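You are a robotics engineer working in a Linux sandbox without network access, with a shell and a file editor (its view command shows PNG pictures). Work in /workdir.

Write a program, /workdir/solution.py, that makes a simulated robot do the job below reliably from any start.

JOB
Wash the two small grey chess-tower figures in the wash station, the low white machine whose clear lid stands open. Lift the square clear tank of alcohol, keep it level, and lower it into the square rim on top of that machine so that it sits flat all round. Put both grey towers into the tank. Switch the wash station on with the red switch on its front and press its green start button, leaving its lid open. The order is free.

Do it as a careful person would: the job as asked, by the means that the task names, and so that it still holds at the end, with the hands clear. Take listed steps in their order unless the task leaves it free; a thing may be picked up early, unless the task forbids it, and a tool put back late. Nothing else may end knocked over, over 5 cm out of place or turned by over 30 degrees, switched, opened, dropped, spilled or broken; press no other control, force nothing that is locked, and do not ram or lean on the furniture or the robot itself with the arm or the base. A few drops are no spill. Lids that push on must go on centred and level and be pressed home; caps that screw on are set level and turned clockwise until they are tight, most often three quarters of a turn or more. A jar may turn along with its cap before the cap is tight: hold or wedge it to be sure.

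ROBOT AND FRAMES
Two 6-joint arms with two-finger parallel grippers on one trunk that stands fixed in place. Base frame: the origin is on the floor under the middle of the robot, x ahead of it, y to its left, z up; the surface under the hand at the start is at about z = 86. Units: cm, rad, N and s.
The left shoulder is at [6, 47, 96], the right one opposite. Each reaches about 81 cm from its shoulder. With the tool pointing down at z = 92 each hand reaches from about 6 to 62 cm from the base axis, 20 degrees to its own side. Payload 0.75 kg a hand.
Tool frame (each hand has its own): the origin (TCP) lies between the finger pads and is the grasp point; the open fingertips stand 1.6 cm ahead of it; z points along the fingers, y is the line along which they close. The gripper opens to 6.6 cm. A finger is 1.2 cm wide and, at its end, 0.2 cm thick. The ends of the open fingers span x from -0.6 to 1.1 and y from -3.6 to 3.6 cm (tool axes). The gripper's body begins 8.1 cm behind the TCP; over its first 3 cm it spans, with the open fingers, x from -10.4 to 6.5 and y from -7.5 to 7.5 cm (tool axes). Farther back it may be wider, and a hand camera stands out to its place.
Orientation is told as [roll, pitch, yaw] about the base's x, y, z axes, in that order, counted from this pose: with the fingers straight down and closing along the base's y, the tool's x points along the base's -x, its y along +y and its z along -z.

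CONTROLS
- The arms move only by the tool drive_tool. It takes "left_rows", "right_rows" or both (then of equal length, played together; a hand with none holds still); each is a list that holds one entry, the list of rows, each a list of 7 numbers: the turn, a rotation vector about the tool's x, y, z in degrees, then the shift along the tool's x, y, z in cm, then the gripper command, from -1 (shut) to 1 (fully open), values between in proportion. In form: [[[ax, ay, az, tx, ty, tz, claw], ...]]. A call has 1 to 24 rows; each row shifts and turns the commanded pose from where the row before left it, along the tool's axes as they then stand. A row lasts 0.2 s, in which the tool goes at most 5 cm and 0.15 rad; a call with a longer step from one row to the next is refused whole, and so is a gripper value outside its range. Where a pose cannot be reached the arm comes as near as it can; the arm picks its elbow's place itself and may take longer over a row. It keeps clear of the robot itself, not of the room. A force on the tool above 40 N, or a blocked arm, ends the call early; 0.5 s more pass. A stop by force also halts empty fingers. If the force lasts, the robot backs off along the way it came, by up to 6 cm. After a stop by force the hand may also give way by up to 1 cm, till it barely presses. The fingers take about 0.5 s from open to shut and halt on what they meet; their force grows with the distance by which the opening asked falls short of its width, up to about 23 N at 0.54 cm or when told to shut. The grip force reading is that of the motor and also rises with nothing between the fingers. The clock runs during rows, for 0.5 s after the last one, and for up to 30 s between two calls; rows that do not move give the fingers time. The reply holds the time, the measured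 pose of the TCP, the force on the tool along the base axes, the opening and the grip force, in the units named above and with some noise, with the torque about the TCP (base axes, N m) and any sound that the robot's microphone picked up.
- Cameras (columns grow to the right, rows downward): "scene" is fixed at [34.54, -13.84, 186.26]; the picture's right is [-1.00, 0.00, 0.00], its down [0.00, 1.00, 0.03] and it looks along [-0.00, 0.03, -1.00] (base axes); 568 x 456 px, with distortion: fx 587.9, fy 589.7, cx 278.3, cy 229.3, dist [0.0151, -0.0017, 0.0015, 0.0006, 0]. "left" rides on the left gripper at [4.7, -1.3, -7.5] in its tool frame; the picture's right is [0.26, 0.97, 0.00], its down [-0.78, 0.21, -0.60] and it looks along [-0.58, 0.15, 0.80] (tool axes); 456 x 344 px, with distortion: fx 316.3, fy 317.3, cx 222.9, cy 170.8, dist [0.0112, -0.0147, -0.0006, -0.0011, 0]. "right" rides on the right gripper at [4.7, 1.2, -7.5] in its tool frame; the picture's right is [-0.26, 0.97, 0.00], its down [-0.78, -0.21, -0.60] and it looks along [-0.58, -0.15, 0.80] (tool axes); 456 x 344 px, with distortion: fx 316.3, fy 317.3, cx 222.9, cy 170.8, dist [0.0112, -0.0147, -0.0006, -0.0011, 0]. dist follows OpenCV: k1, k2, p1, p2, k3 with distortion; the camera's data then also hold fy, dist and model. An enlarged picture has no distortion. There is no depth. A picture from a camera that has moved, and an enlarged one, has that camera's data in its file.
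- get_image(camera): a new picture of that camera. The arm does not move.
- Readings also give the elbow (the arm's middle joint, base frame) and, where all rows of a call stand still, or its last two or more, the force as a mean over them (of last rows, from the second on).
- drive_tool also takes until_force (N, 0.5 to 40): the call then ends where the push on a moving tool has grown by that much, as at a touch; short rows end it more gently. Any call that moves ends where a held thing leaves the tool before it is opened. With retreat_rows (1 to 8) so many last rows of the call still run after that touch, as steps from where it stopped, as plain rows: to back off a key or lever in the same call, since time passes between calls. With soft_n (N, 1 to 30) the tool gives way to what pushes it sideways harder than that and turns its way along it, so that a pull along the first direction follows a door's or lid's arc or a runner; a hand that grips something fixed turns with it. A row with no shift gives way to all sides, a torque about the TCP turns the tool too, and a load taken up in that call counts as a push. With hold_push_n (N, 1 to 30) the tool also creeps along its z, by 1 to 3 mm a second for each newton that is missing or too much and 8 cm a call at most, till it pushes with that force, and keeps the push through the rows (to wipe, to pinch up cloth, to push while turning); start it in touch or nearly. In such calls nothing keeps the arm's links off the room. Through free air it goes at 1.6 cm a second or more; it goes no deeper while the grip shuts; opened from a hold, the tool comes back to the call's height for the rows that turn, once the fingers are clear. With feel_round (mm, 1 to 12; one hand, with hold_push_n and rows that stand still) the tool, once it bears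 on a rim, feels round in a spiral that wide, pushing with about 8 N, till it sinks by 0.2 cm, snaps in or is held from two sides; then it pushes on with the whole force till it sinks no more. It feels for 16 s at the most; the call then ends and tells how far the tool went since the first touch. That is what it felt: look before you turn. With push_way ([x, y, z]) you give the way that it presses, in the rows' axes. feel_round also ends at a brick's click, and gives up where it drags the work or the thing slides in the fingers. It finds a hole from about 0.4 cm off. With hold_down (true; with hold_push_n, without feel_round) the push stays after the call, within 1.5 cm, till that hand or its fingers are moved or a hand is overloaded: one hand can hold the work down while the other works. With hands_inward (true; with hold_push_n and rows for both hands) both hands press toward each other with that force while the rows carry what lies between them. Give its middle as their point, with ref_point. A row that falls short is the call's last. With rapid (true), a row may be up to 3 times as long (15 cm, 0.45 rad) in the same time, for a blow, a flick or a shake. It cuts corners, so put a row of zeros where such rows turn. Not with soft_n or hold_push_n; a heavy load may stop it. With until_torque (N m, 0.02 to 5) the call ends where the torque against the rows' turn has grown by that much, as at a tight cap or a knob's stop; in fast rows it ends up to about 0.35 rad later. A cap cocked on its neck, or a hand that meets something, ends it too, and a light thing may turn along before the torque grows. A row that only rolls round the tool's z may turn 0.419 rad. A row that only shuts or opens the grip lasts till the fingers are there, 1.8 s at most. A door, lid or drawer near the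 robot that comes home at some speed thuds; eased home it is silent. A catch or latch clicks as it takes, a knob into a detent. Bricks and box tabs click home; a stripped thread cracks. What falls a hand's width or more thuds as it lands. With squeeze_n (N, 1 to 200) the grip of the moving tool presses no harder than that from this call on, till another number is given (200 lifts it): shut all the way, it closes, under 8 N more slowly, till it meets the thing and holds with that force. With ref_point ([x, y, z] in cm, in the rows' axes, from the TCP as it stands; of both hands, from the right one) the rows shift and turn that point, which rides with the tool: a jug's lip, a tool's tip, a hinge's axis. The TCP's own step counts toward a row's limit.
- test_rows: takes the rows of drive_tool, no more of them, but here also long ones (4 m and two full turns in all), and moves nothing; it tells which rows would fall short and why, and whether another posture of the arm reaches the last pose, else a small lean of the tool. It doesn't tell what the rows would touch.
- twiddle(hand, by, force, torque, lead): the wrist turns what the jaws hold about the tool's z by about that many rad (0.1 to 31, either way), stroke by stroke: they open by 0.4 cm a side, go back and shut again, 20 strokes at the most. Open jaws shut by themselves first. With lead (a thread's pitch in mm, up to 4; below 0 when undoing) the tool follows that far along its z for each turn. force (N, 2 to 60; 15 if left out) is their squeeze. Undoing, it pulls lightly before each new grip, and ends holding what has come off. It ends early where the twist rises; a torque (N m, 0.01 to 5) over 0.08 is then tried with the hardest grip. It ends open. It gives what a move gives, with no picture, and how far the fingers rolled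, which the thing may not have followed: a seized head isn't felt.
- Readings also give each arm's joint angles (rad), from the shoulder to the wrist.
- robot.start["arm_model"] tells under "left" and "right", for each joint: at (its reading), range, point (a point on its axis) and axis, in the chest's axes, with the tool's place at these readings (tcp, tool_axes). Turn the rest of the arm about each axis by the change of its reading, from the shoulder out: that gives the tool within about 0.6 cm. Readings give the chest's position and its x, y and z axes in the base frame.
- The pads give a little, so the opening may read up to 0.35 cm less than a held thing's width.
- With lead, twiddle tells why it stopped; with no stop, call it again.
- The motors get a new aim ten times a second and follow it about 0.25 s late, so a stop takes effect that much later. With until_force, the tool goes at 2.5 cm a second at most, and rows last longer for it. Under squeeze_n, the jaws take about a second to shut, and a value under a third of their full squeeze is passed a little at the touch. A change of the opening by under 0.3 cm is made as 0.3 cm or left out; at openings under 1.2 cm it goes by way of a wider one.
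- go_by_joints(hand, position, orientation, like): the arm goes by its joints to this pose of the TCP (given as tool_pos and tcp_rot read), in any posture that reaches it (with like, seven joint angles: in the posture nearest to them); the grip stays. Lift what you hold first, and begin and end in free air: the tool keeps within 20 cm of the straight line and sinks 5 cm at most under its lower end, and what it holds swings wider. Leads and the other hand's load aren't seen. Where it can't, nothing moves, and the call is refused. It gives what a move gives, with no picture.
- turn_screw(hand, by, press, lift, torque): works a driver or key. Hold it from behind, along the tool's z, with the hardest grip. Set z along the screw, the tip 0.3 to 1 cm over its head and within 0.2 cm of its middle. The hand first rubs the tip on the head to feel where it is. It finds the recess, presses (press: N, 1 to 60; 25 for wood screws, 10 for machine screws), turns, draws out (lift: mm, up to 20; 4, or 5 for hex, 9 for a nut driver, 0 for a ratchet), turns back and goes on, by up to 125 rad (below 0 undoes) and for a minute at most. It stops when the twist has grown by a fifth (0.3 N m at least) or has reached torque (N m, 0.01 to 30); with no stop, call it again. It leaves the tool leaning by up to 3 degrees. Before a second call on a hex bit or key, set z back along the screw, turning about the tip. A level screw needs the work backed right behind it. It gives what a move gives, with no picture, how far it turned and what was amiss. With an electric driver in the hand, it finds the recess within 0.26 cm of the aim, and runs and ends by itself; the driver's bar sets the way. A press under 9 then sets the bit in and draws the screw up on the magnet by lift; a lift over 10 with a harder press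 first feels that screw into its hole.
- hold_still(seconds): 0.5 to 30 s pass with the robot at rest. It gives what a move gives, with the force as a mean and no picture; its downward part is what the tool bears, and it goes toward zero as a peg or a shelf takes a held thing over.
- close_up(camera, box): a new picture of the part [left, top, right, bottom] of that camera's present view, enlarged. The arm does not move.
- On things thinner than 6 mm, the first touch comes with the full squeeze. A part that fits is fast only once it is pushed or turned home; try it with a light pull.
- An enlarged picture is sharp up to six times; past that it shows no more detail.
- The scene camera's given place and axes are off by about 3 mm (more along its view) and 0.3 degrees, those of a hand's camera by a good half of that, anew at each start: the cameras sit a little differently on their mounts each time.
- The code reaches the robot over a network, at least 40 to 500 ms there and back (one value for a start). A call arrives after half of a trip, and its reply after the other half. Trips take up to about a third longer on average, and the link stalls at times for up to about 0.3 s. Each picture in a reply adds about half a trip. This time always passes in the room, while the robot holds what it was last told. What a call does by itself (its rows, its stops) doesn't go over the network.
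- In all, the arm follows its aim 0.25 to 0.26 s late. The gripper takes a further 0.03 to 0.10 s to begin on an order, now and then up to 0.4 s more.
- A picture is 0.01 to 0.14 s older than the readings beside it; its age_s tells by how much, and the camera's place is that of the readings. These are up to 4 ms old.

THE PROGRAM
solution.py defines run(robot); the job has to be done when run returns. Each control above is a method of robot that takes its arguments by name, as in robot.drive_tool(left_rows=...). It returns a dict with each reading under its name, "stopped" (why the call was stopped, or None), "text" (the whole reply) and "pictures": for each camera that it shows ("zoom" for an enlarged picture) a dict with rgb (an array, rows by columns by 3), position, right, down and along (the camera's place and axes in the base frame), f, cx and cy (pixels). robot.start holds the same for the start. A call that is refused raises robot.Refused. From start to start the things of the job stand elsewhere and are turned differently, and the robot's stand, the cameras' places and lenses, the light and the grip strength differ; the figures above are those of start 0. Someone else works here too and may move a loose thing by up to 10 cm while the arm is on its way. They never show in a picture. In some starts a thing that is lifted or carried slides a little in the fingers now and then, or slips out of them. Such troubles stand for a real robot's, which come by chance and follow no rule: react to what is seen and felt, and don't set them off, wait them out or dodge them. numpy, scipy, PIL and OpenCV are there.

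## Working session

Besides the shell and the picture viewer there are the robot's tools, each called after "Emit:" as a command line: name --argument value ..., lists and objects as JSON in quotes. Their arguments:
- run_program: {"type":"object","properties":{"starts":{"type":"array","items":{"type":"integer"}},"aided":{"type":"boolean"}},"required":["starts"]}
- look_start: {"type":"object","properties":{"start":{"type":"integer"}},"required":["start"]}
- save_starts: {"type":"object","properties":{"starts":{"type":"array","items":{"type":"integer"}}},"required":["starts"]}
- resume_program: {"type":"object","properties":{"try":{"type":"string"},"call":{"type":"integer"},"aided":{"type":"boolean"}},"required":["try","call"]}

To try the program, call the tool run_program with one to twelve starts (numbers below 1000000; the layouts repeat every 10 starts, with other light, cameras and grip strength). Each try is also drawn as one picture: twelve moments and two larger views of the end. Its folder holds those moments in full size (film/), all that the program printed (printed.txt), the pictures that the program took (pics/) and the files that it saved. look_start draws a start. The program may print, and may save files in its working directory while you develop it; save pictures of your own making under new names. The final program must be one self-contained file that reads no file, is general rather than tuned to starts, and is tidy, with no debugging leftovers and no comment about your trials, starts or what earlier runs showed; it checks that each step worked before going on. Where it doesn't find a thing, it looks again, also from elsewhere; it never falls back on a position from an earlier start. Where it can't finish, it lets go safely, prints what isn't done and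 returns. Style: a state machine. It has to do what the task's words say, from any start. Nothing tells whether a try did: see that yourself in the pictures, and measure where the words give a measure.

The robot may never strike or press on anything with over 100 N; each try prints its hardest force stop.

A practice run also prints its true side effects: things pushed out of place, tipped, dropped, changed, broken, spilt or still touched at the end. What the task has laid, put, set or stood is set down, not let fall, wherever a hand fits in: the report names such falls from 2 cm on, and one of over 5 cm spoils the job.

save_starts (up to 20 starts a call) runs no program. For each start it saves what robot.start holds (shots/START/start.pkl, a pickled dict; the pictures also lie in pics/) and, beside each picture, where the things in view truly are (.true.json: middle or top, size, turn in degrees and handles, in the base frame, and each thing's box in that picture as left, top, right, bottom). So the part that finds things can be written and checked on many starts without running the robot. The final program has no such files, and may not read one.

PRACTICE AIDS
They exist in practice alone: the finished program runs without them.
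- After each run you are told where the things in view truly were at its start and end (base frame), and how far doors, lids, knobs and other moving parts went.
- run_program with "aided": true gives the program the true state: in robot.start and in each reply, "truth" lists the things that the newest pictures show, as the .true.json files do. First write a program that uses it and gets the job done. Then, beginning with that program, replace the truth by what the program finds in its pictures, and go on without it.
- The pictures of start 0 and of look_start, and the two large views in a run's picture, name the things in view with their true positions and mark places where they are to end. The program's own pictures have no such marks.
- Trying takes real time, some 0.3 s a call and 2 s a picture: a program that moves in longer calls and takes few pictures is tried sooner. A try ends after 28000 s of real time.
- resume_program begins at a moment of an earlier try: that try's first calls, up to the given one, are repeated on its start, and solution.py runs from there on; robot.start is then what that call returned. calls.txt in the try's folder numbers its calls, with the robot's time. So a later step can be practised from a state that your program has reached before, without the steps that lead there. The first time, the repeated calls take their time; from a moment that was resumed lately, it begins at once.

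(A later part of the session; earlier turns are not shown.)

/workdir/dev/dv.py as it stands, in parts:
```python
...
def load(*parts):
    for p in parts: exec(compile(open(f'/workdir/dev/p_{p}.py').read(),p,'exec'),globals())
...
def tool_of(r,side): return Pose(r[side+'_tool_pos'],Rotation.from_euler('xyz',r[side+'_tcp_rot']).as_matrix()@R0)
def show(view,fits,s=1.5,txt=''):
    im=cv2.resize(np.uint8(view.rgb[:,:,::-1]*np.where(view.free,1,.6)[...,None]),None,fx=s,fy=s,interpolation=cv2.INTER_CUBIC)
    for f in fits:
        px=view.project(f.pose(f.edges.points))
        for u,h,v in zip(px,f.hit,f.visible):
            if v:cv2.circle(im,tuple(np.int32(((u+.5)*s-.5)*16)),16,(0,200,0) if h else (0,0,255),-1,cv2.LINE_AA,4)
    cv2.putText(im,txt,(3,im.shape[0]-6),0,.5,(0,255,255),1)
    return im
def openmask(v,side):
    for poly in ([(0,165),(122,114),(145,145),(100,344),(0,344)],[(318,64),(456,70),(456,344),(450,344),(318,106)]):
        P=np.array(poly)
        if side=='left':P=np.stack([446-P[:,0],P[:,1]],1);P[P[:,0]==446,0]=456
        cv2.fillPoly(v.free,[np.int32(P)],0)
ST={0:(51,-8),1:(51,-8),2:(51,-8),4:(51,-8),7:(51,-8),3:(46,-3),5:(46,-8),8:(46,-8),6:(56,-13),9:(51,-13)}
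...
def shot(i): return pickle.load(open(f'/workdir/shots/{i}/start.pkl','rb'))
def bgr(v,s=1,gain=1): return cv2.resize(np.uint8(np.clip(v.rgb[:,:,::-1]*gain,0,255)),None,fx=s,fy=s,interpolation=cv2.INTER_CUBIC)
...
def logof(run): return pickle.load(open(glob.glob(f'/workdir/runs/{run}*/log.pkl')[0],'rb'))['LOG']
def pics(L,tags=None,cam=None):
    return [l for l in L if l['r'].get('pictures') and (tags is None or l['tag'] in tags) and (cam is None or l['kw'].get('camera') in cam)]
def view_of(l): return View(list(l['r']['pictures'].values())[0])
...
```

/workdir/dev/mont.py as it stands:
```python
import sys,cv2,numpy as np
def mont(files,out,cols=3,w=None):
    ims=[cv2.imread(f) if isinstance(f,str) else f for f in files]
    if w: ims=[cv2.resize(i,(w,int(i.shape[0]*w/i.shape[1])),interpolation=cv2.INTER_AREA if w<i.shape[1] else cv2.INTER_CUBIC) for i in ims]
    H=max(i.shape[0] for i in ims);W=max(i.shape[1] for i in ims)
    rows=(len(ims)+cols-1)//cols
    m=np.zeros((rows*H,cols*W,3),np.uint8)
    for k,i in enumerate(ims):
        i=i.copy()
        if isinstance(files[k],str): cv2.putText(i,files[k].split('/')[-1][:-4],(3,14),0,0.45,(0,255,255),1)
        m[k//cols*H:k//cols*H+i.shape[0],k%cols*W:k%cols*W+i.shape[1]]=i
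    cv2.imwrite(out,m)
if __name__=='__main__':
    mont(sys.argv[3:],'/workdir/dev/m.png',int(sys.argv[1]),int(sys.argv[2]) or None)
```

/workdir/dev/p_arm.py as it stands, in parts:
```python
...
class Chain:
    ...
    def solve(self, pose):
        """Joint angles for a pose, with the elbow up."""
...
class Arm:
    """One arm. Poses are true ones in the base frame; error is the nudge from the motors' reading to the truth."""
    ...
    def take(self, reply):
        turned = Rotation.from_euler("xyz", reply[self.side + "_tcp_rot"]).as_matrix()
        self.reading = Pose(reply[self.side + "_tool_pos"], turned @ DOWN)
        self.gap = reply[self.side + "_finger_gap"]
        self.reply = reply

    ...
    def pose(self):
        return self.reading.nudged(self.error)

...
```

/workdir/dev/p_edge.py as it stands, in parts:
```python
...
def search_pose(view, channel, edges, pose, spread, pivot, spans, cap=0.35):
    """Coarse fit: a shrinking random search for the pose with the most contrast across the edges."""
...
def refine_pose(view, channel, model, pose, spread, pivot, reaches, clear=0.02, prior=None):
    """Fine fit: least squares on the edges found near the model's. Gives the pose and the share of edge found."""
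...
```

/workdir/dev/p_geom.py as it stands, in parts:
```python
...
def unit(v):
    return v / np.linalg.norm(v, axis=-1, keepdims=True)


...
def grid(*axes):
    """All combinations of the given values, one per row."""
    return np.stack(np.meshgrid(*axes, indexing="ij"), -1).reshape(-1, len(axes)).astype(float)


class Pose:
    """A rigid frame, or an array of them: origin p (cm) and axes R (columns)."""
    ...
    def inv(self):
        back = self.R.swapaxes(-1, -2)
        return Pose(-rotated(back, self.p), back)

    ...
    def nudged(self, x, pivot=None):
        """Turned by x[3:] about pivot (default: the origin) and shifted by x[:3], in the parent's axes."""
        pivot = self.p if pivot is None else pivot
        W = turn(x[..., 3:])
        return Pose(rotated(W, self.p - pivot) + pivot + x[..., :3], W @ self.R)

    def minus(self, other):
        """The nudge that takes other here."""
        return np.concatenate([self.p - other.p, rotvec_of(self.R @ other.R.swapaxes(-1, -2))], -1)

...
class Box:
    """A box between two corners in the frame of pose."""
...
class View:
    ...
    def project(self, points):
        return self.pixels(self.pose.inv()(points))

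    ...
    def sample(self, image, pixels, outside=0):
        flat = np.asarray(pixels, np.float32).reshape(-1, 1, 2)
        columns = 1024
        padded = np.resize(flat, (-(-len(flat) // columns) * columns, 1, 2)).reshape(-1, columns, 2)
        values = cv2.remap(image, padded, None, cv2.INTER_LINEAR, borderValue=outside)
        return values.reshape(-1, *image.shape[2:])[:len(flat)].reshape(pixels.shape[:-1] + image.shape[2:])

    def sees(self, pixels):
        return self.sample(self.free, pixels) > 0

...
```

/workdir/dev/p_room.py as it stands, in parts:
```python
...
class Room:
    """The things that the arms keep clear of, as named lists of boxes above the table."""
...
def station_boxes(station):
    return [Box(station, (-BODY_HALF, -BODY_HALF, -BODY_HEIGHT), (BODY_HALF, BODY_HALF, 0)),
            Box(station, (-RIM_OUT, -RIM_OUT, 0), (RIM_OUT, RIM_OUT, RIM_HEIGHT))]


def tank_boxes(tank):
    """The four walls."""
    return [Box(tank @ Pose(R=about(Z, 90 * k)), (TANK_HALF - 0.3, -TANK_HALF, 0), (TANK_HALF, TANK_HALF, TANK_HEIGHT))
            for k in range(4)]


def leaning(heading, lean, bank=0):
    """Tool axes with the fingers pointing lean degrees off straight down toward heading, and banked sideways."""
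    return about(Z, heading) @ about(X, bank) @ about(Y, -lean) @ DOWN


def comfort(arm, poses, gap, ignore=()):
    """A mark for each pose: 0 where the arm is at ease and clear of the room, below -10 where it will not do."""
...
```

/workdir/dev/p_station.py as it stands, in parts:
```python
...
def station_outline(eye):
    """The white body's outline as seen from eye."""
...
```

Emit:
resume_program --try "008_start4" --call 111 --aided true

```text
start 4: the program ran to its end; ended at 170 s after 11 calls; force stops 2, the hardest at 40 N; side effects: wash tank is still touched; picture: runs/010_start4/film.png
truly, at the start (base frame, cm): wash tank middle [47.0, -29.0, 91.0], turned 180.0 degrees; wash station tank seat top [51.0, -8.0, 92.0], turned -90.0 degrees; sticky tower figure middle [31.9, -3.3, 88.6], turned -113.0 degrees; washed tower figure middle [51.8, 8.5, 88.6], turned 52.0 degrees; wash station power switch middle [39.4, 0.4, 89.1], slid to 0.0 (shut 0.0, open 1.4); wash station start button middle [39.8, -15.9, 89.1], slid to -0.0 (shut 0.0, open 0.3); uv chamber start button middle [39.1, 21.6, 89.1], slid to -0.0 (shut 0.0, open 0.3); uv chamber lid middle [49.9, 30.0, 101.7], turned to -0.0 degrees (shut 0.0, open 92.0); wash station middle [51.0, -8.0, 89.6], turned -90.0 degrees; resin printer power switch middle [39.1, -42.1, 89.1], slid to 0.0 (shut 0.0, open 1.4); resin printer lid middle [50.9, -50.5, 108.3], turned to -0.0 degrees (shut 0.0, open 92.0); uv chamber middle [50.0, 30.0, 96.0], turned -90.0 degrees; wash station lid middle [68.8, -8.0, 102.9], turned to 92.0 degrees (shut 0.0, open 92.0); uv chamber power switch middle [38.7, 38.9, 89.1], slid to 0.0 (shut 0.0, open 1.4)
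truly, at the end (base frame, cm): wash tank middle [46.4, -28.5, 91.0], turned -177.0 degrees; wash station tank seat top [51.0, -8.0, 92.0], turned -90.0 degrees; sticky tower figure middle [48.2, -26.3, 91.2], turned -169.0 degrees; washed tower figure middle [44.2, -27.0, 91.2], turned 73.0 degrees; wash station power switch middle [39.4, 0.4, 89.1], slid to 0.0 (shut 0.0, open 1.4); wash station start button middle [39.8, -15.9, 89.1], slid to -0.0 (shut 0.0, open 0.3); wash station middle [51.0, -8.0, 89.6], turned -90.0 degrees; uv chamber start button middle [39.1, 21.6, 89.1], slid to -0.0 (shut 0.0, open 0.3); resin printer power switch middle [39.1, -42.1, 89.1], slid to 0.0 (shut 0.0, open 1.4); uv chamber lid middle [49.9, 30.0, 101.7], turned to -0.0 degrees (shut 0.0, open 92.0); wash station lid middle [68.8, -8.0, 102.9], turned to 92.0 degrees (shut 0.0, open 92.0); uv chamber middle [50.0, 30.0, 96.0], turned -90.0 degrees; resin printer lid middle [50.9, -50.5, 108.3], turned to -0.0 degrees (shut 0.0, open 92.0); resin printer middle [51.0, -55.0, 101.0], turned -90.0 degrees; uv chamber power switch middle [38.7, 38.9, 89.1], slid to 0.0 (shut 0.0, open 1.4); wash station cord middle [80.5, -13.8, 87.8]
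truly, parts that move: wash station power switch slides from 0 (shut) to 14 (open) mm: 0 at the start, 0 to 0 on the way, 0 at the end; wash station start button slides from 0 (shut) to 3 (open) mm: -0 at the start, -0 to -0 on the way, -0 at the end; uv chamber start button slides from 0 (shut) to 3 (open) mm: -0 at the start, -0 to -0 on the way, -0 at the end; uv chamber lid turns from 0 (shut) to 92 (open) degrees: -0 at the start, -0 to -0 on the way, -0 at the end; resin printer power switch slides from 0 (shut) to 14 (open) mm: 0 at the start, 0 to 0 on the way, 0 at the end; resin printer lid turns from 0 (shut) to 92 (open) degrees: -0 at the start, -0 to -0 on the way, -0 at the end; wash station lid turns from 0 (shut) to 92 (open) degrees: 92 at the start, 92 to 92 on the way, 92 at the end; uv chamber power switch slides from 0 (shut) to 14 (open) mm: 0 at the start, 0 to 0 on the way, 0 at the end
start right t 159.5 at [ 46.72 -22.7   92.2 ] lag [0. 0. 0.] [0. 0. 0.] F [-0.1, -1.1, 6.2] gap 0.27 28.4 slack 17.3
      tank [47.0, -28.8, 91.0] 0 180.0 [86.0, 96.0] rel [ 0.15 -6.08  1.32]
lift right t 161.5 at [ 46.39 -22.73  92.25] lag [-0.33 -0.03 -0.85] [-0.36  1.33 -0.19] F [-11.4, -10.8, -7.5] gap 0.33 28.4 slack 16.7
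   * 3  wash tank ([46.8, -28.9, 91.0], 0, -179.0, None)
   * 3  sticky tower figure ([49.0, -27.1, 91.2], 0, 0, None)
   * 3  washed tower figure ([44.5, -27.0, 91.2], 0, 0, None)
      tank [46.8, -28.9, 91.0] 0 -179.0 [86.0, 96.0] rel [ 0.11 -6.08  1.67]
lift right t 163.4 at [ 46.12 -22.7   92.59] lag [-0.6   0.   -1.41] [-0.11  2.   -0.32] F [-13.4, -13.2, -11.0] gap 0.39 27.9 slack 16.2
   * 5  wash tank ([46.6, -28.8, 91.2], 2, -178.0, None)
   * 5  sticky tower figure ([48.8, -27.0, 91.5], 2, 0, None)
   * 5  washed tower figure ([44.3, -27.0, 91.5], 2, 0, None)
      tank [46.6, -28.8, 91.2] 2 -178.0 [86.0, 96.4] rel [ 0.15 -5.94  2.01]
lift right t 165.3 at [ 46.05 -22.61  93.43] lag [-0.67  0.09 -1.47] [ 0.4   2.3  -0.92] F [-13.5, -12.9, -11.7] gap 0.39 28.2 slack 15.5
   * 7  wash tank ([46.5, -28.8, 92.2], 0, -179.0, None)
   * 7  sticky tower figure ([48.8, -27.0, 92.4], 0, 0, None)
   * 7  washed tower figure ([44.3, -27.0, 92.5], 0, 0, None)
      tank [46.5, -28.8, 92.2] 0 -179.0 [87.1, 97.2] rel [ 0.12 -5.99  2.03]
lift right t 167.2 at [ 46.05 -22.57  94.3 ] lag [-0.67  0.13 -1.5 ] [ 0.47  2.34 -1.02] F [-12.5, -12.2, -12.7] gap 0.39 28.3 slack 14.8
   * 9  wash tank ([46.5, -28.8, 93.3], 2, -179.0, None)
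   * 9  sticky tower figure ([48.8, -27.0, 93.5], 2, 0, None)
   * 9  washed tower figure ([44.3, -26.9, 93.5], 2, 0, None)
      tank [46.5, -28.8, 93.3] 2 -179.0 [88.0, 98.6] rel [ 0.12 -5.99  2.02]
lift right t 169.1 at [ 46.2  -22.25  95.59] lag [-0.52  0.45 -1.11] [-0.22  1.44  0.57] F [-7.9, -6.5, -7.2] gap 0.51 28.2 slack 14.0
   * 11  wash tank ([46.5, -28.5, 91.0], 0, -177.0, None)
   * 11  sticky tower figure ([48.2, -26.3, 91.3], 0, 0, None)
   * 11  washed tower figure ([44.3, -27.0, 91.3], 0, 0, None)
      tank [46.5, -28.5, 91.0] 0 -177.0 [86.0, 96.0] rel [ 1.93 -5.22  5.41]
```

```bash
cd /workdir/dev
cat > b2.py <<'E'
from dv import *
load('room');import dv
s=shot(3)
class Rb:start=s
for k in (3,5,0,9,6):
    S=Pose([*ST[k],92]);room=dv.Room()
    room.things=dict(station=dv.station_boxes(S),tank=dv.tank_boxes(S),lid=[Box(S,(10.5,-10.5,0),(25,10.5,24))],printer=[Box(S,(-13,-62,-6),(11,-32,24))],uv=[Box(S,(-11.5,27,-6),(9.5,49,0.4)),Box(S,(-10.8,27.7,0),(9.1,48.5,14)),Box(S,(-14,34,4),(-10,42,6))],controls=[Box(S,(-12.4,-9,-4),(-10,9,-2))])
    for side in('right','left'):
      a=Arm(Rb,side,room);o=f'{ST[k]} {side}'
      for lean in (10,20,25,30,35,40):
        c=grid([-2.5,0,2.5],[-2.5,0,2.5],np.arange(-90,91,15));P=Pose(S(np.c_[c[:,:2],c[:,0]*0+7.1]),dv.leaning(c[:,2],lean+0*c[:,2]))
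        m=dv.comfort(a,P,3.6).reshape(9,-1);b=m.max(1);i=np.argsort(-b)[:3]
        o+=f'\n   lean {lean}: '+' '.join(f'{c[j*13+m[j].argmax()]} {b[j]:.1f}' for j in i)
      if side=='right' or k in(3,5):print(o)
E
python b2.py
```

```text
(46, -3) right
   lean 10: [-2.5 -2.5 45. ] -11.1 [ 0.  -2.5 45. ] -115.1 [-2.5  0.  45. ] -115.5
   lean 20: [ 0.  0. 45.] -5.4 [ 0.  -2.5 90. ] -6.5 [-2.5  0.   0. ] -7.5
   lean 25: [ 0.  0. 90.] -4.0 [ 2.5  0.  45. ] -6.7 [ 0.   2.5 45. ] -7.0
   lean 30: [ 0.  0. 90.] -3.0 [ 2.5  2.5 45. ] -8.1 [ 0.  -2.5 90. ] -8.4
   lean 35: [ 0.  0. 90.] -3.0 [ 2.5  0.  60. ] -7.0 [ 0.   2.5 30. ] -7.1
   lean 40: [ 0.  0. 90.] -5.3 [ 2.5  0.  60. ] -6.5 [ 0.   2.5 30. ] -6.6
(46, -3) left
   lean 10: [ -2.5   2.5 -45. ] -122.0 [  0.    2.5 -45. ] -127.0 [ -2.5   0.  -60. ] -128.5
   lean 20: [ -2.5   2.5 -45. ] -12.1 [  0.    2.5 -45. ] -116.6 [ -2.5   0.  -60. ] -117.6
   lean 25: [ -2.5   2.5 -45. ] -10.0 [  0.    2.5 -45. ] -12.0 [ -2.5   0.  -60. ] -113.8
   lean 30: [ -2.5   2.5 -45. ] -10.3 [  0.   0. -60.] -11.1 [  0.    2.5 -45. ] -11.2
   lean 35: [  0.   0. -75.] -8.4 [  0.    2.5 -60. ] -8.8 [ -2.5   0.  -30. ] -9.6
   lean 40: [  0.    2.5 -60. ] -7.4 [  2.5   2.5 -60. ] -7.5 [ -2.5   0.  -30. ] -7.5
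(46, -8) right
   lean 10: [-2.5  0.   0. ] -2.5 [ 0.  -2.5 90. ] -2.6 [ 0.  0. 45.] -3.3
   lean 20: [0. 0. 0.] -1.5 [-2.5  0.   0. ] -3.8 [ 0.  -2.5 90. ] -3.9
   lean 25: [0. 0. 0.] -0.9 [ 2.5  2.5 45. ] -3.8 [ 2.5  0.  45. ] -4.5
   lean 30: [0. 0. 0.] -1.5 [ 2.5  2.5 45. ] -6.0 [ 0.  -2.5 90. ] -8.1
   lean 35: [ 0.  0. 90.] -2.5 [ 0.   2.5 30. ] -7.0 [ 2.5  2.5 30. ] -7.0
   lean 40: [ 0.  0. 90.] -5.2 [2.5 0.  0. ] -6.1 [ 0.   2.5 90. ] -6.1
(46, -8) left
   lean 10: [ -2.5   2.5 -60. ] -136.5 [  0.    2.5 -60. ] -143.4 [ -2.5   0.  -60. ] -146.1
   lean 20: [ -2.5   2.5 -60. ] -122.9 [  0.    2.5 -60. ] -127.9 [ -2.5   0.  -60. ] -129.8
   lean 25: [ -2.5   2.5 -60. ] -117.9 [  0.    2.5 -60. ] -121.9 [ -2.5   0.  -60. ] -123.5
   lean 30: [ -2.5   2.5 -60. ] -114.1 [  0.    2.5 -60. ] -117.2 [ -2.5   0.  -60. ] -118.4
   lean 35: [ -2.5   2.5 -60. ] -12.2 [  0.    2.5 -60. ] -12.6 [ -2.5   0.  -60. ] -114.5
   lean 40: [  0.    2.5 -60. ] -8.9 [ -2.5   2.5 -45. ] -9.8 [  2.5   2.5 -60. ] -11.0
(51, -8) right
   lean 10: [-2.5 -2.5 45. ] -11.2 [-2.5  0.  45. ] -115.2 [ 0.  -2.5 45. ] -115.7
   lean 20: [ 0.  0. 45.] -5.6 [-2.5  0.   0. ] -6.4 [-2.5 -2.5 45. ] -8.3
   lean 25: [0. 0. 0.] -3.9 [ 0.   2.5 45. ] -6.8 [ 2.5  0.  45. ] -7.1
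   lean 30: [0. 0. 0.] -3.0 [ 2.5  2.5 45. ] -8.2 [-2.5  0.   0. ] -8.4
   lean 35: [0. 0. 0.] -2.9 [ 0.   2.5 30. ] -7.0 [ 2.5  0.  60. ] -7.2
   lean 40: [0. 0. 0.] -5.2 [ 2.5  0.  60. ] -6.5 [ 0.   2.5 30. ] -6.6
(51, -13) right
   lean 10: [-2.5  0.   0. ] -2.5 [ 0.  -2.5 90. ] -4.1 [ 0.  0. 45.] -4.1
   lean 20: [0. 0. 0.] -1.4 [-2.5  0.   0. ] -3.8 [ 0.  -2.5 90. ] -4.7
   lean 25: [0. 0. 0.] -0.8 [ 2.5  2.5 45. ] -4.2 [ 0.   2.5 45. ] -4.6
   lean 30: [0. 0. 0.] -1.5 [ 2.5  2.5 45. ] -6.1 [-2.5  0.   0. ] -8.1
   lean 35: [0. 0. 0.] -2.5 [ 0.   2.5 30. ] -6.9 [ 2.5  2.5 30. ] -7.0
   lean 40: [0. 0. 0.] -5.2 [2.5 0.  0. ] -6.1 [ 0.   2.5 90. ] -6.2
(56, -13) right
   lean 10: [-2.5 -2.5 30. ] -113.9 [-2.5  0.  30. ] -116.7 [ 0.  -2.5 30. ] -118.3
   lean 20: [-2.5  0.   0. ] -6.6 [ 0.  0. 45.] -7.1 [-2.5 -2.5 45. ] -8.7
   lean 25: [0. 0. 0.] -4.2 [-2.5  0.   0. ] -7.2 [ 0.   2.5 45. ] -7.9
   lean 30: [0. 0. 0.] -3.0 [-2.5  0.   0. ] -8.3 [ 0.   2.5 30. ] -9.4
   lean 35: [0. 0. 0.] -2.9 [ 0.   2.5 30. ] -7.0 [ 2.5  2.5 30. ] -8.2
   lean 40: [0. 0. 0.] -5.2 [ 0.   2.5 30. ] -6.6 [2.5 0.  0. ] -6.7
```

```bash
cd /workdir/dev
cat > b3.py <<'E'
from dv import *
ims=[]
for run,k in (('008',4),('009_start0',0),('009_start6',6)):
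  L=logof(run);S=Pose([*ST[k],92])
  P=[l for l in pics(L,cam=['left','right']) if 'box' not in l['kw'] and l['n']<112 and l['tag'] in('calib','empty')]+[l for l in pics(L) if run=='008' and l['n'] in(69,)]
  for l in P:
    side=l['kw']['camera'];v=view_of(l);openmask(v,side);T=tool_of(l['last'],side);sp=np.r_[[.6]*3,np.radians([3]*3)]
    Q=search_pose(v,v.rgb[...,2],station_outline(S.inv()(v.pose.p)),S,sp,T.p,[20,12,7,4,2.5])
    f=refine_pose(v,v.rgb[...,1:].mean(2),station_edges,Q,sp*2,T.p,[6,4,3,2,2],prior=S)
    ims.append(show(v,[f],2,'%.2f'%f.share))
mont(ims,'m.png',2)
E
python b3.py
```

```text
(no output)
```

View /workdir/dev/m.png

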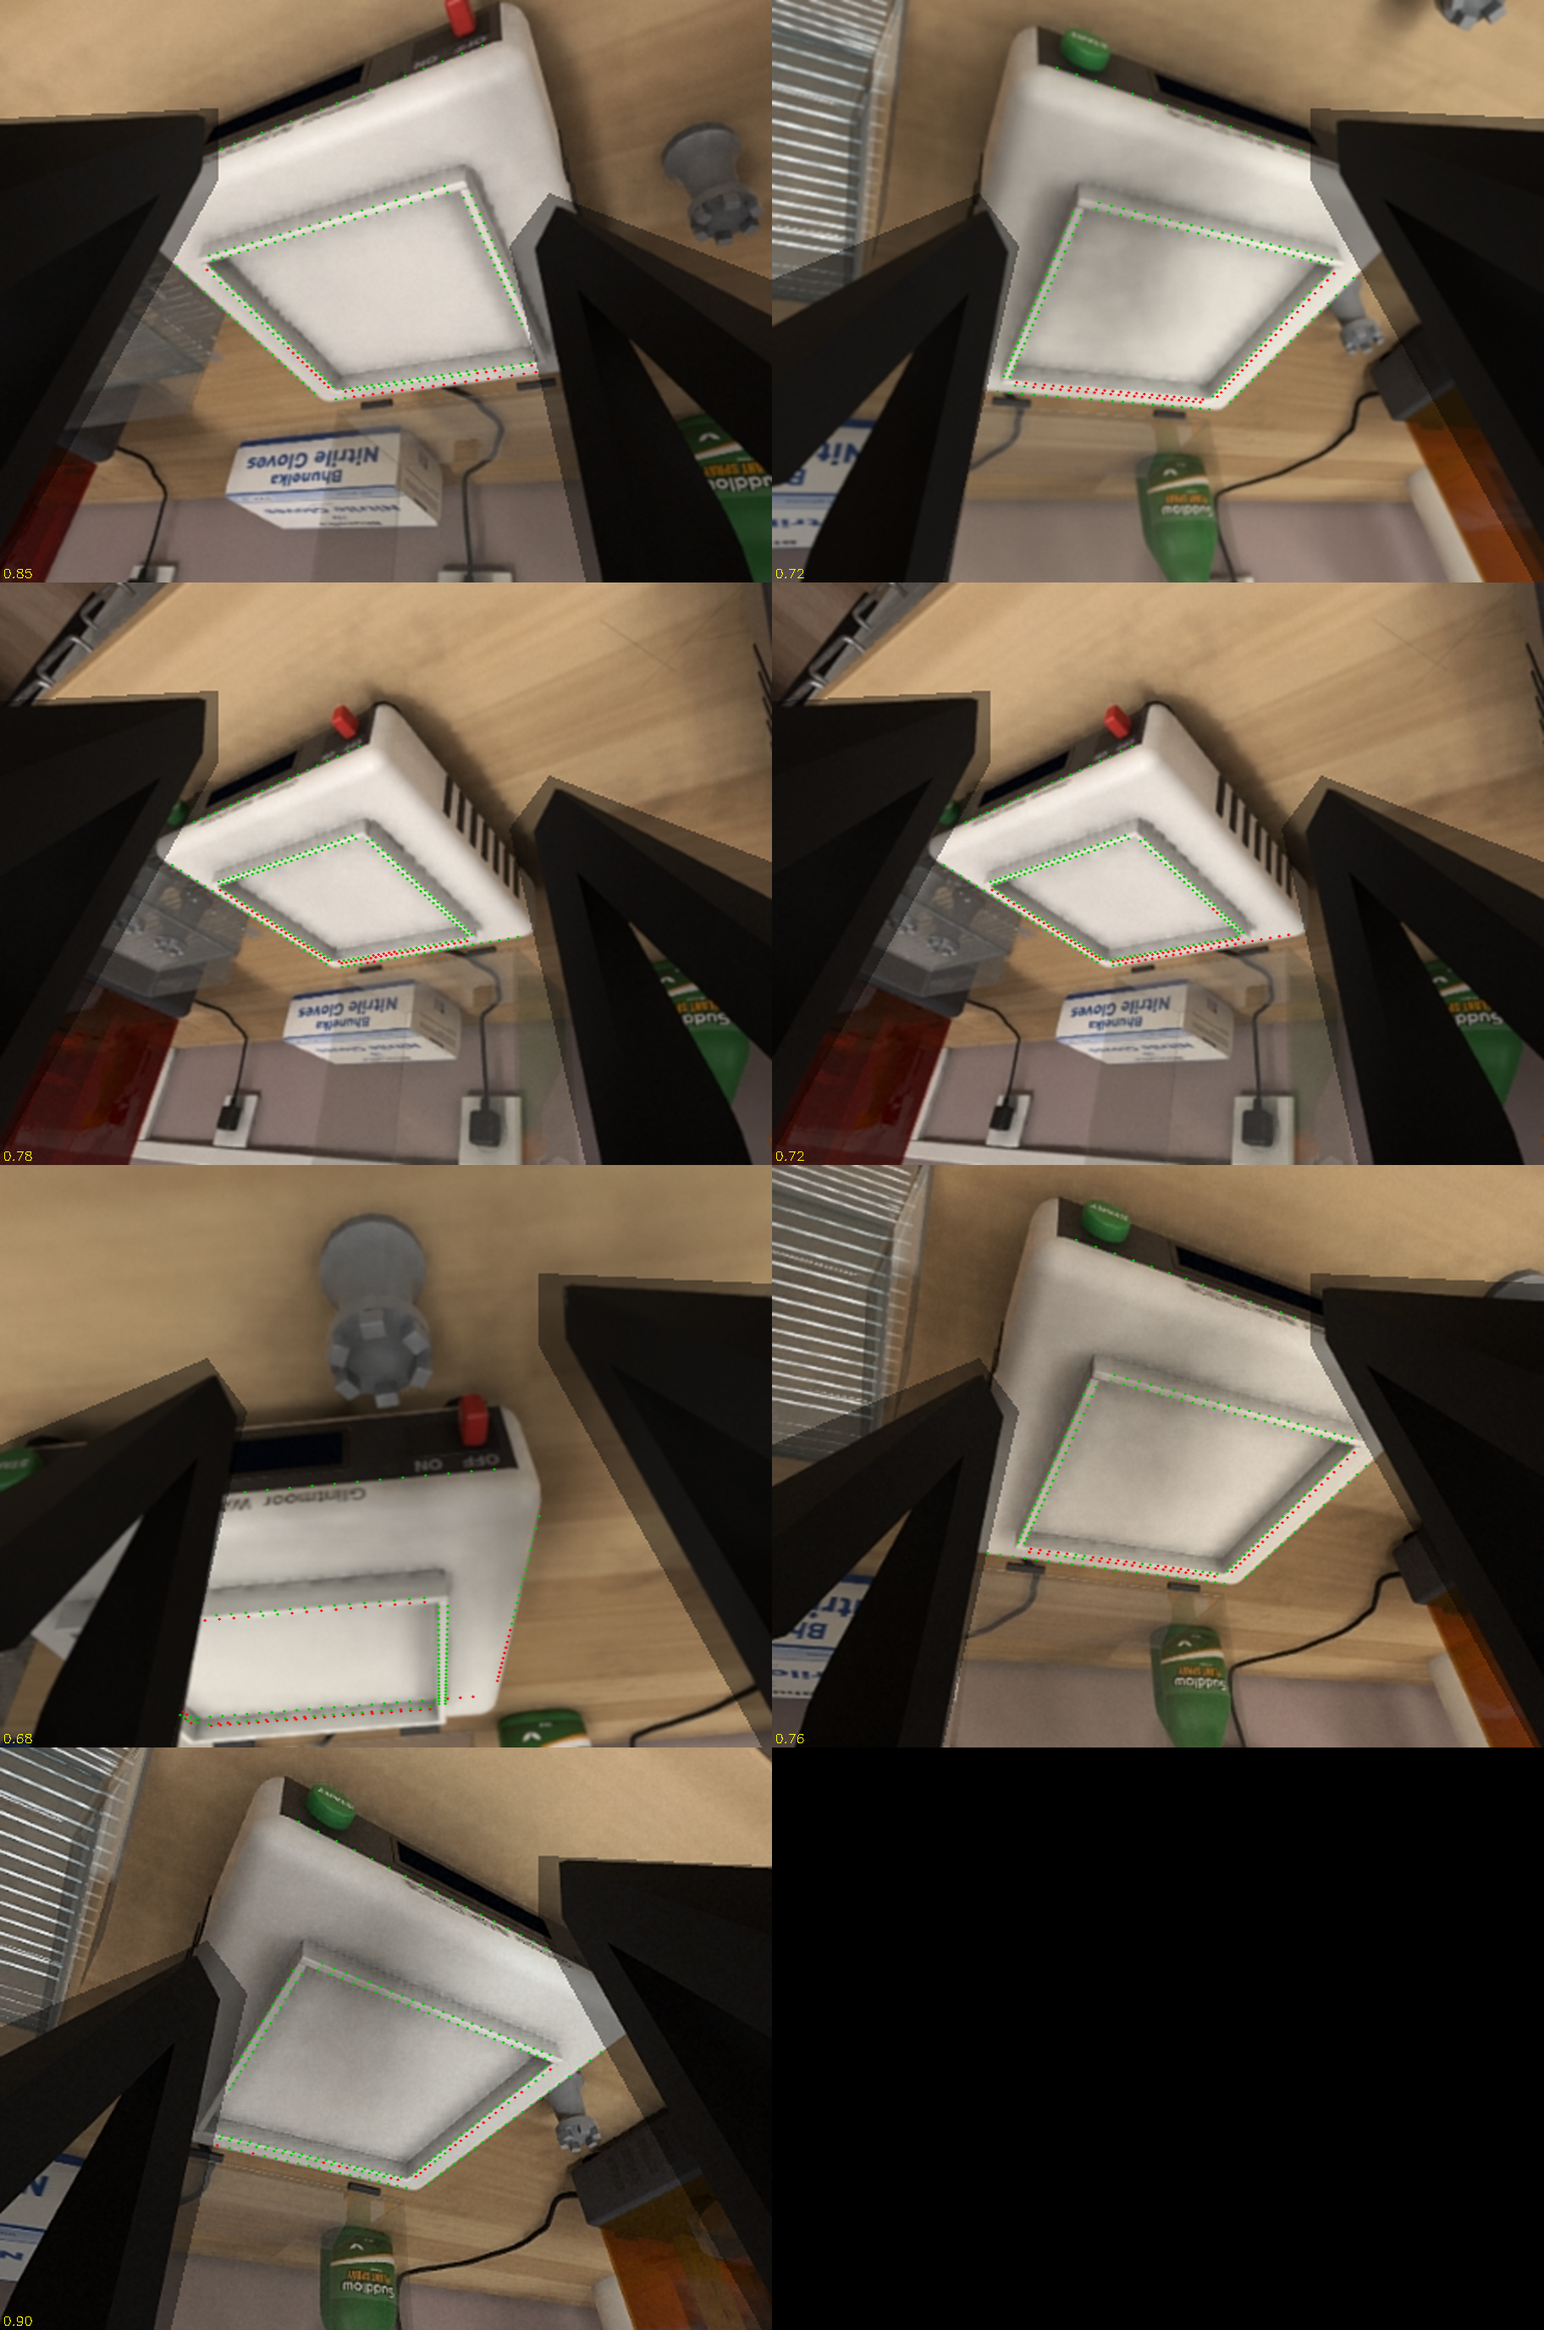

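```bash
cd /workdir/dev; cat > p_edge.py <<'E'


# ---------------------------------------------------------------- fitting edge models to pictures

class Edges:
    """Points on a model's edges, each with its edge's direction and the side on which the picture is brighter."""

    def __init__(self):
        self.points, self.along, self.bright = np.zeros((3, 0, 3))
        self.names = np.array([], str)

    def add(self, name, points, along, bright, keep=True):
        points, along, bright, keep = np.broadcast_arrays(points, along, bright, np.reshape(keep, (-1, 1)))
        keep = keep[:, 0]
        self.points = np.vstack([self.points, points[keep]])
        self.along = np.vstack([self.along, unit(along[keep])])
        self.bright = np.vstack([self.bright, unit(bright[keep])])
        self.names = np.r_[self.names, [name] * keep.sum()]

    def line(self, name, middle, half, bright, count=24, keep=None):
        points = np.linspace(middle - half, middle + half, count)
        self.add(name, points, half, bright, keep(points) if keep else True)

    def seen(self, view, pose):
        """Pixels of the points and unit normals toward the bright side, for the model at pose."""
        pixels = view.project(pose(self.points))
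        t = unit(view.project(pose(self.points + 0.05 * self.along)) - pixels + 1e-9)
        normals = np.stack([-t[:, 1], t[:, 0]], -1)
        side = view.project(pose(self.points + 0.05 * self.bright)) - pixels
        return pixels, normals * np.where((side * normals).sum(1) < 0, -1, 1)[:, None]


def blurred(image, sigma):
    return cv2.GaussianBlur(image, (0, 0), sigma)


def search_pose(view, image, edges, pose, spread, pivot, spans, full, seed=0):
    """Coarse fit: a shrinking random search for the pose with the most contrast (up to full) across the edges."""
    rng = np.random.default_rng(seed)
    normals = edges.seen(view, pose)[1]
    mean, cov = np.zeros(6), np.diag(spread ** 2)
    for span in spans:
        soft = blurred(image, span / 2)
        for _ in range(2):
            x = rng.multivariate_normal(mean, cov, 400)
            pixels = view.pixels((view.pose.inv() @ pose.nudged(x, pivot))(edges.points))
            a, b = pixels + span * normals, pixels - span * normals
            step = np.clip((view.sample(soft, a) - view.sample(soft, b)) / full, -1, 1)
            score = np.where(view.sees(a) & view.sees(b), step, 0.3).mean(1) - 0.004 * ((x / spread) ** 2).sum(1)
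            best = x[np.argsort(-score)[:30]]
            mean, cov = best.mean(0), 1.5 * np.cov(best.T) + 0.1 * cov
    return pose.nudged(mean, pivot)


def find_edges(view, image, edges, pose, reach):
    """For each edge point: the steepest rise within reach pixels of it, its steepness, and whether it is in sight."""
    pixels, normals = edges.seen(view, pose)
    steps = np.arange(-reach - 1.5, reach + 1.51, 0.25)
    probes = pixels[:, None] + normals[:, None] * steps[:, None]
    t = np.stack([normals[:, 1], -normals[:, 0]], -1)[:, None]
    profile = np.mean([view.sample(image, probes + k * t) for k in (-3, -1.5, 0, 1.5, 3)], 0)
    slope, steps = profile[:, 4:] - profile[:, :-4], steps[2:-2]
    peaks = (slope >= np.roll(slope, 1, 1)) & (slope >= np.roll(slope, -1, 1)) & (np.abs(steps) <= reach)
    merit = peaks * slope * (1 - 0.6 * (steps / reach) ** 2)
    k, rows = merit.argmax(1)[:, None], np.arange(len(pixels))[:, None]
    near = np.clip(k + np.arange(-4, 5), 0, len(steps) - 1)
    mass = np.maximum(slope[rows, near] - 0.7 * slope[rows, k], 0) + 1e-9
    offset = (mass * steps[near]).sum(1) / mass.sum(1)
    visible = view.sees(probes[:, 0]) & view.sees(probes[:, -1])
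    return pixels + normals * offset[:, None], normals, (peaks * slope)[rows, k][:, 0] * visible, visible


class Fit:
    """Least squares on the edges found near a model's, held to a prior pose by its spread about pivot."""

    def __init__(self, view, image, model, pose, prior, spread, pivot, reaches, clear):
        x = pose.minus(prior)
        x[:3] = pose.p - prior.nudged(x * [0, 0, 0, 1, 1, 1], pivot).p
        for reach in reaches:
            self.edges = model(pose.inv()(view.pose.p))
            found, normals, strength, self.visible = find_edges(view, image, self.edges, pose, reach)
            weight = np.clip(strength / clear - 0.3, 0, 1)
            for _ in range(4):
                trials = prior.nudged(x + 1e-4 * np.eye(7, 6, -1), pivot)
                misses = ((view.project(trials(self.edges.points)) - found) * normals).sum(-1)
                slopes = (misses[1:] - misses[0]) / 1e-4
                w = weight / (1 + (misses[0] / (0.3 * reach)) ** 2) ** 2 / 4
                stiffness = slopes * w @ slopes.T + np.diag(spread ** -2.0)
                x = x - np.linalg.solve(stiffness, slopes @ (w * misses[0]) + x / spread ** 2)
            pose = prior.nudged(x, pivot)
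        self.pose, self.miss, self.doubt = pose, misses[0], np.sqrt(np.diag(np.linalg.inv(stiffness)))
        self.hit = (weight > 0.5) & (np.abs(self.miss) < reaches[-1] / 2)
        self.share = self.hit.sum() / max(self.visible.sum(), 1)
E
cat > p_station.py <<'E'


# ---------------------------------------------------------------- the wash station
# Its frame: origin in the middle of the seat, x from front to back, z up.

BODY_HALF, BODY_ROUND, BODY_HEIGHT = 10.5, 1.0, 6.0
RIM_OUT, RIM_IN, RIM_HEIGHT = 7.03, 6.68, 1.2
PANEL_FRONT, PANEL_HALF, PANEL_TOP = 10.6, 9.7, -1.5
SIDES = {"back": X, "left": Y, "front": -X, "right": -Y}


def station_outline(eye):
    """The white body's outline as seen from eye."""
    def past_the_rim(points):
        crossing = points + (eye - points) * ((RIM_HEIGHT - points[:, 2]) / (eye[2] - points[:, 2]))[:, None]
        return np.abs(crossing[:, :2]).max(1) > RIM_OUT + 0.6

    edges = Edges()
    for name, out in SIDES.items():
        half = np.cross(Z, out) * (BODY_HALF - 1.6)
        if eye @ out < BODY_HALF:
            axis = out * (BODY_HALF - BODY_ROUND) - Z * BODY_ROUND
            u, v = (eye - axis) @ out, (eye - axis) @ Z
            angle = np.arctan2(v, u) - np.arccos(BODY_ROUND / np.hypot(u, v))
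            normal = out * np.cos(angle) + Z * np.sin(angle)
            edges.line("body " + name, axis + BODY_ROUND * normal, half, -normal, keep=past_the_rim)
        elif name == "front":
            edges.line("panel top", out * PANEL_FRONT + Z * PANEL_TOP, half, Z)
            for side in (Y, -Y) * int(-eye[0] - PANEL_FRONT > 0.25 * eye[2]):
                edges.line("panel end", out * PANEL_FRONT + side * PANEL_HALF + Z * (PANEL_TOP - 1.5), Z, side, 5)
    return edges


def station_edges(eye):
    """The outline and the edges of the rim's bright top."""
    edges = station_outline(eye)
    for name, out in SIDES.items():
        half = np.cross(Z, out) * (RIM_IN - 0.5)
        outside = eye @ out > RIM_OUT
        if outside:
            edges.line("outer " + name, out * RIM_OUT + Z * RIM_HEIGHT, half, -out)
        if not outside or eye @ out - RIM_OUT < 0.7 * eye[2]:
            edges.line("inner " + name, out * RIM_IN + Z * RIM_HEIGHT, half, out)
    return edges


def fit_station(view, guess, spread, pivot, scale=1.0):
    blue, white = view.rgb[..., 2], view.rgb[..., 1:].mean(2)
    outline = station_outline(guess.inv()(view.pose.p))
    image = blurred(white / np.percentile(white, 98), 0.7)
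    best = None
    for seed in range(4):
        rough = search_pose(view, np.log(blue + 12), outline, guess, spread, pivot,
                            scale * np.array([20, 12, 7, 4, 2.5]), 0.35, seed)
        fit = Fit(view, image, station_edges, rough, guess, 2 * spread, pivot, (6, 4, 3, 2, 2), 0.012)
        if best is None or fit.share > best.share:
            best = fit
        if best.share > 0.9:
            break
    return best
E
cat > b4.py <<'E'
from dv import *
import dv
D=[]
for k in(0,4,7):
    for l in pickle.load(open(f'/workdir/runs/004_start{k}/log.pkl','rb'))['LOG']:
        print(l.keys()) if not D else 0
        D.append((k,l))
E
python b4.py; sed -n 1,20p a5.py
```

```text
dict_keys(['tag', 'side', 'last', 'r', 'cp', 'cR'])
from dv import *
out=[];ims=[]
for run in ['004_start0','004_start4','004_start7']:
    D=pickle.load(open(f'/workdir/runs/{run}/log.pkl','rb'))
    for k,l in enumerate(D['LOG']):
        side=l['side'];v=View(l['r']['pictures'][side]);openmask(v,side)
        S=Pose([51,-8,92]);t0=time.time()
        sp=np.r_[[.8]*3,np.radians([3.5]*3)];piv=tool_of(l['last'],side).p
        ch=v.rgb[...,2]
        P=search_pose(v,ch,station_outline(S.inv()(v.pose.p)),S,sp,piv,[20,12,7,4,2.5])
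        f=refine_pose(v,v.rgb[...,1:].mean(2),station_edges,P,sp*2,piv,[6,4,3,2,2],prior=S)
        C=S@f.pose.inv();T=tool_of(l['last'],side);e=(C@T).minus(T)
        if run=='004_start4':
            print(k,side,'%.2f'%f.share,f.visible.sum(),e[:3],np.degrees(e[3:]),'tool',np.degrees(T.R.T@e[3:]),'%.1f'%(time.time()-t0))
            if k%2:ims.append(show(v,[f],1,str(k)))
        out.append(dict(run=run,k=k,side=side,view=v,fit=(f.pose.p,f.pose.R),share=f.share,T=(T.p,T.R),e=e,q=l['last'][side+'_joint angles'],last=l['last']))
        del out[-1]['view']
pickle.dump(out,open('fits.pkl','wb'))
mont(ims,'m.png',4)
```

```bash
cd /workdir/dev; cat > b5.py <<'E'
from dv import *
L=logof('008');ims=[]
def fp(gap,side):
    s,x,y=grid(np.linspace(0,1,7),(-1,1),(0,1)).T
    return np.c_[0.25*(1-s)+x*(0.85+1.15*s),side*(gap/2+y*(0.3+3.7*s)),1.6-8.6*s]
for l in pics(L):
    if l['n'] in(71,74,76,112,44,49,51,175) or (l['tag']=='press' and len(ims)<9):
        side=l['kw']['camera']
        if side=='scene':continue
        v=view_of(l);T=tool_of(l['last'],side);g=l['last'][side+'_finger_gap'];im=bgr(v,1.3,2)
        for sd in(1,-1):
            P=fp(g,sd).reshape(7,4,3)[:6]
            for j in range(4):line(im,v,T(P[0,j]),T(P[-1,j]),1.3,[(0,255,0),(255,0,0),(0,0,255),(0,255,255)][j])
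        cv2.putText(im,str(g),(3,14),0,.5,(0,255,255),1);ims.append(im)
mont(ims[:9],'m.png',3)
E
python b5.py
```

```text
(no output)
```

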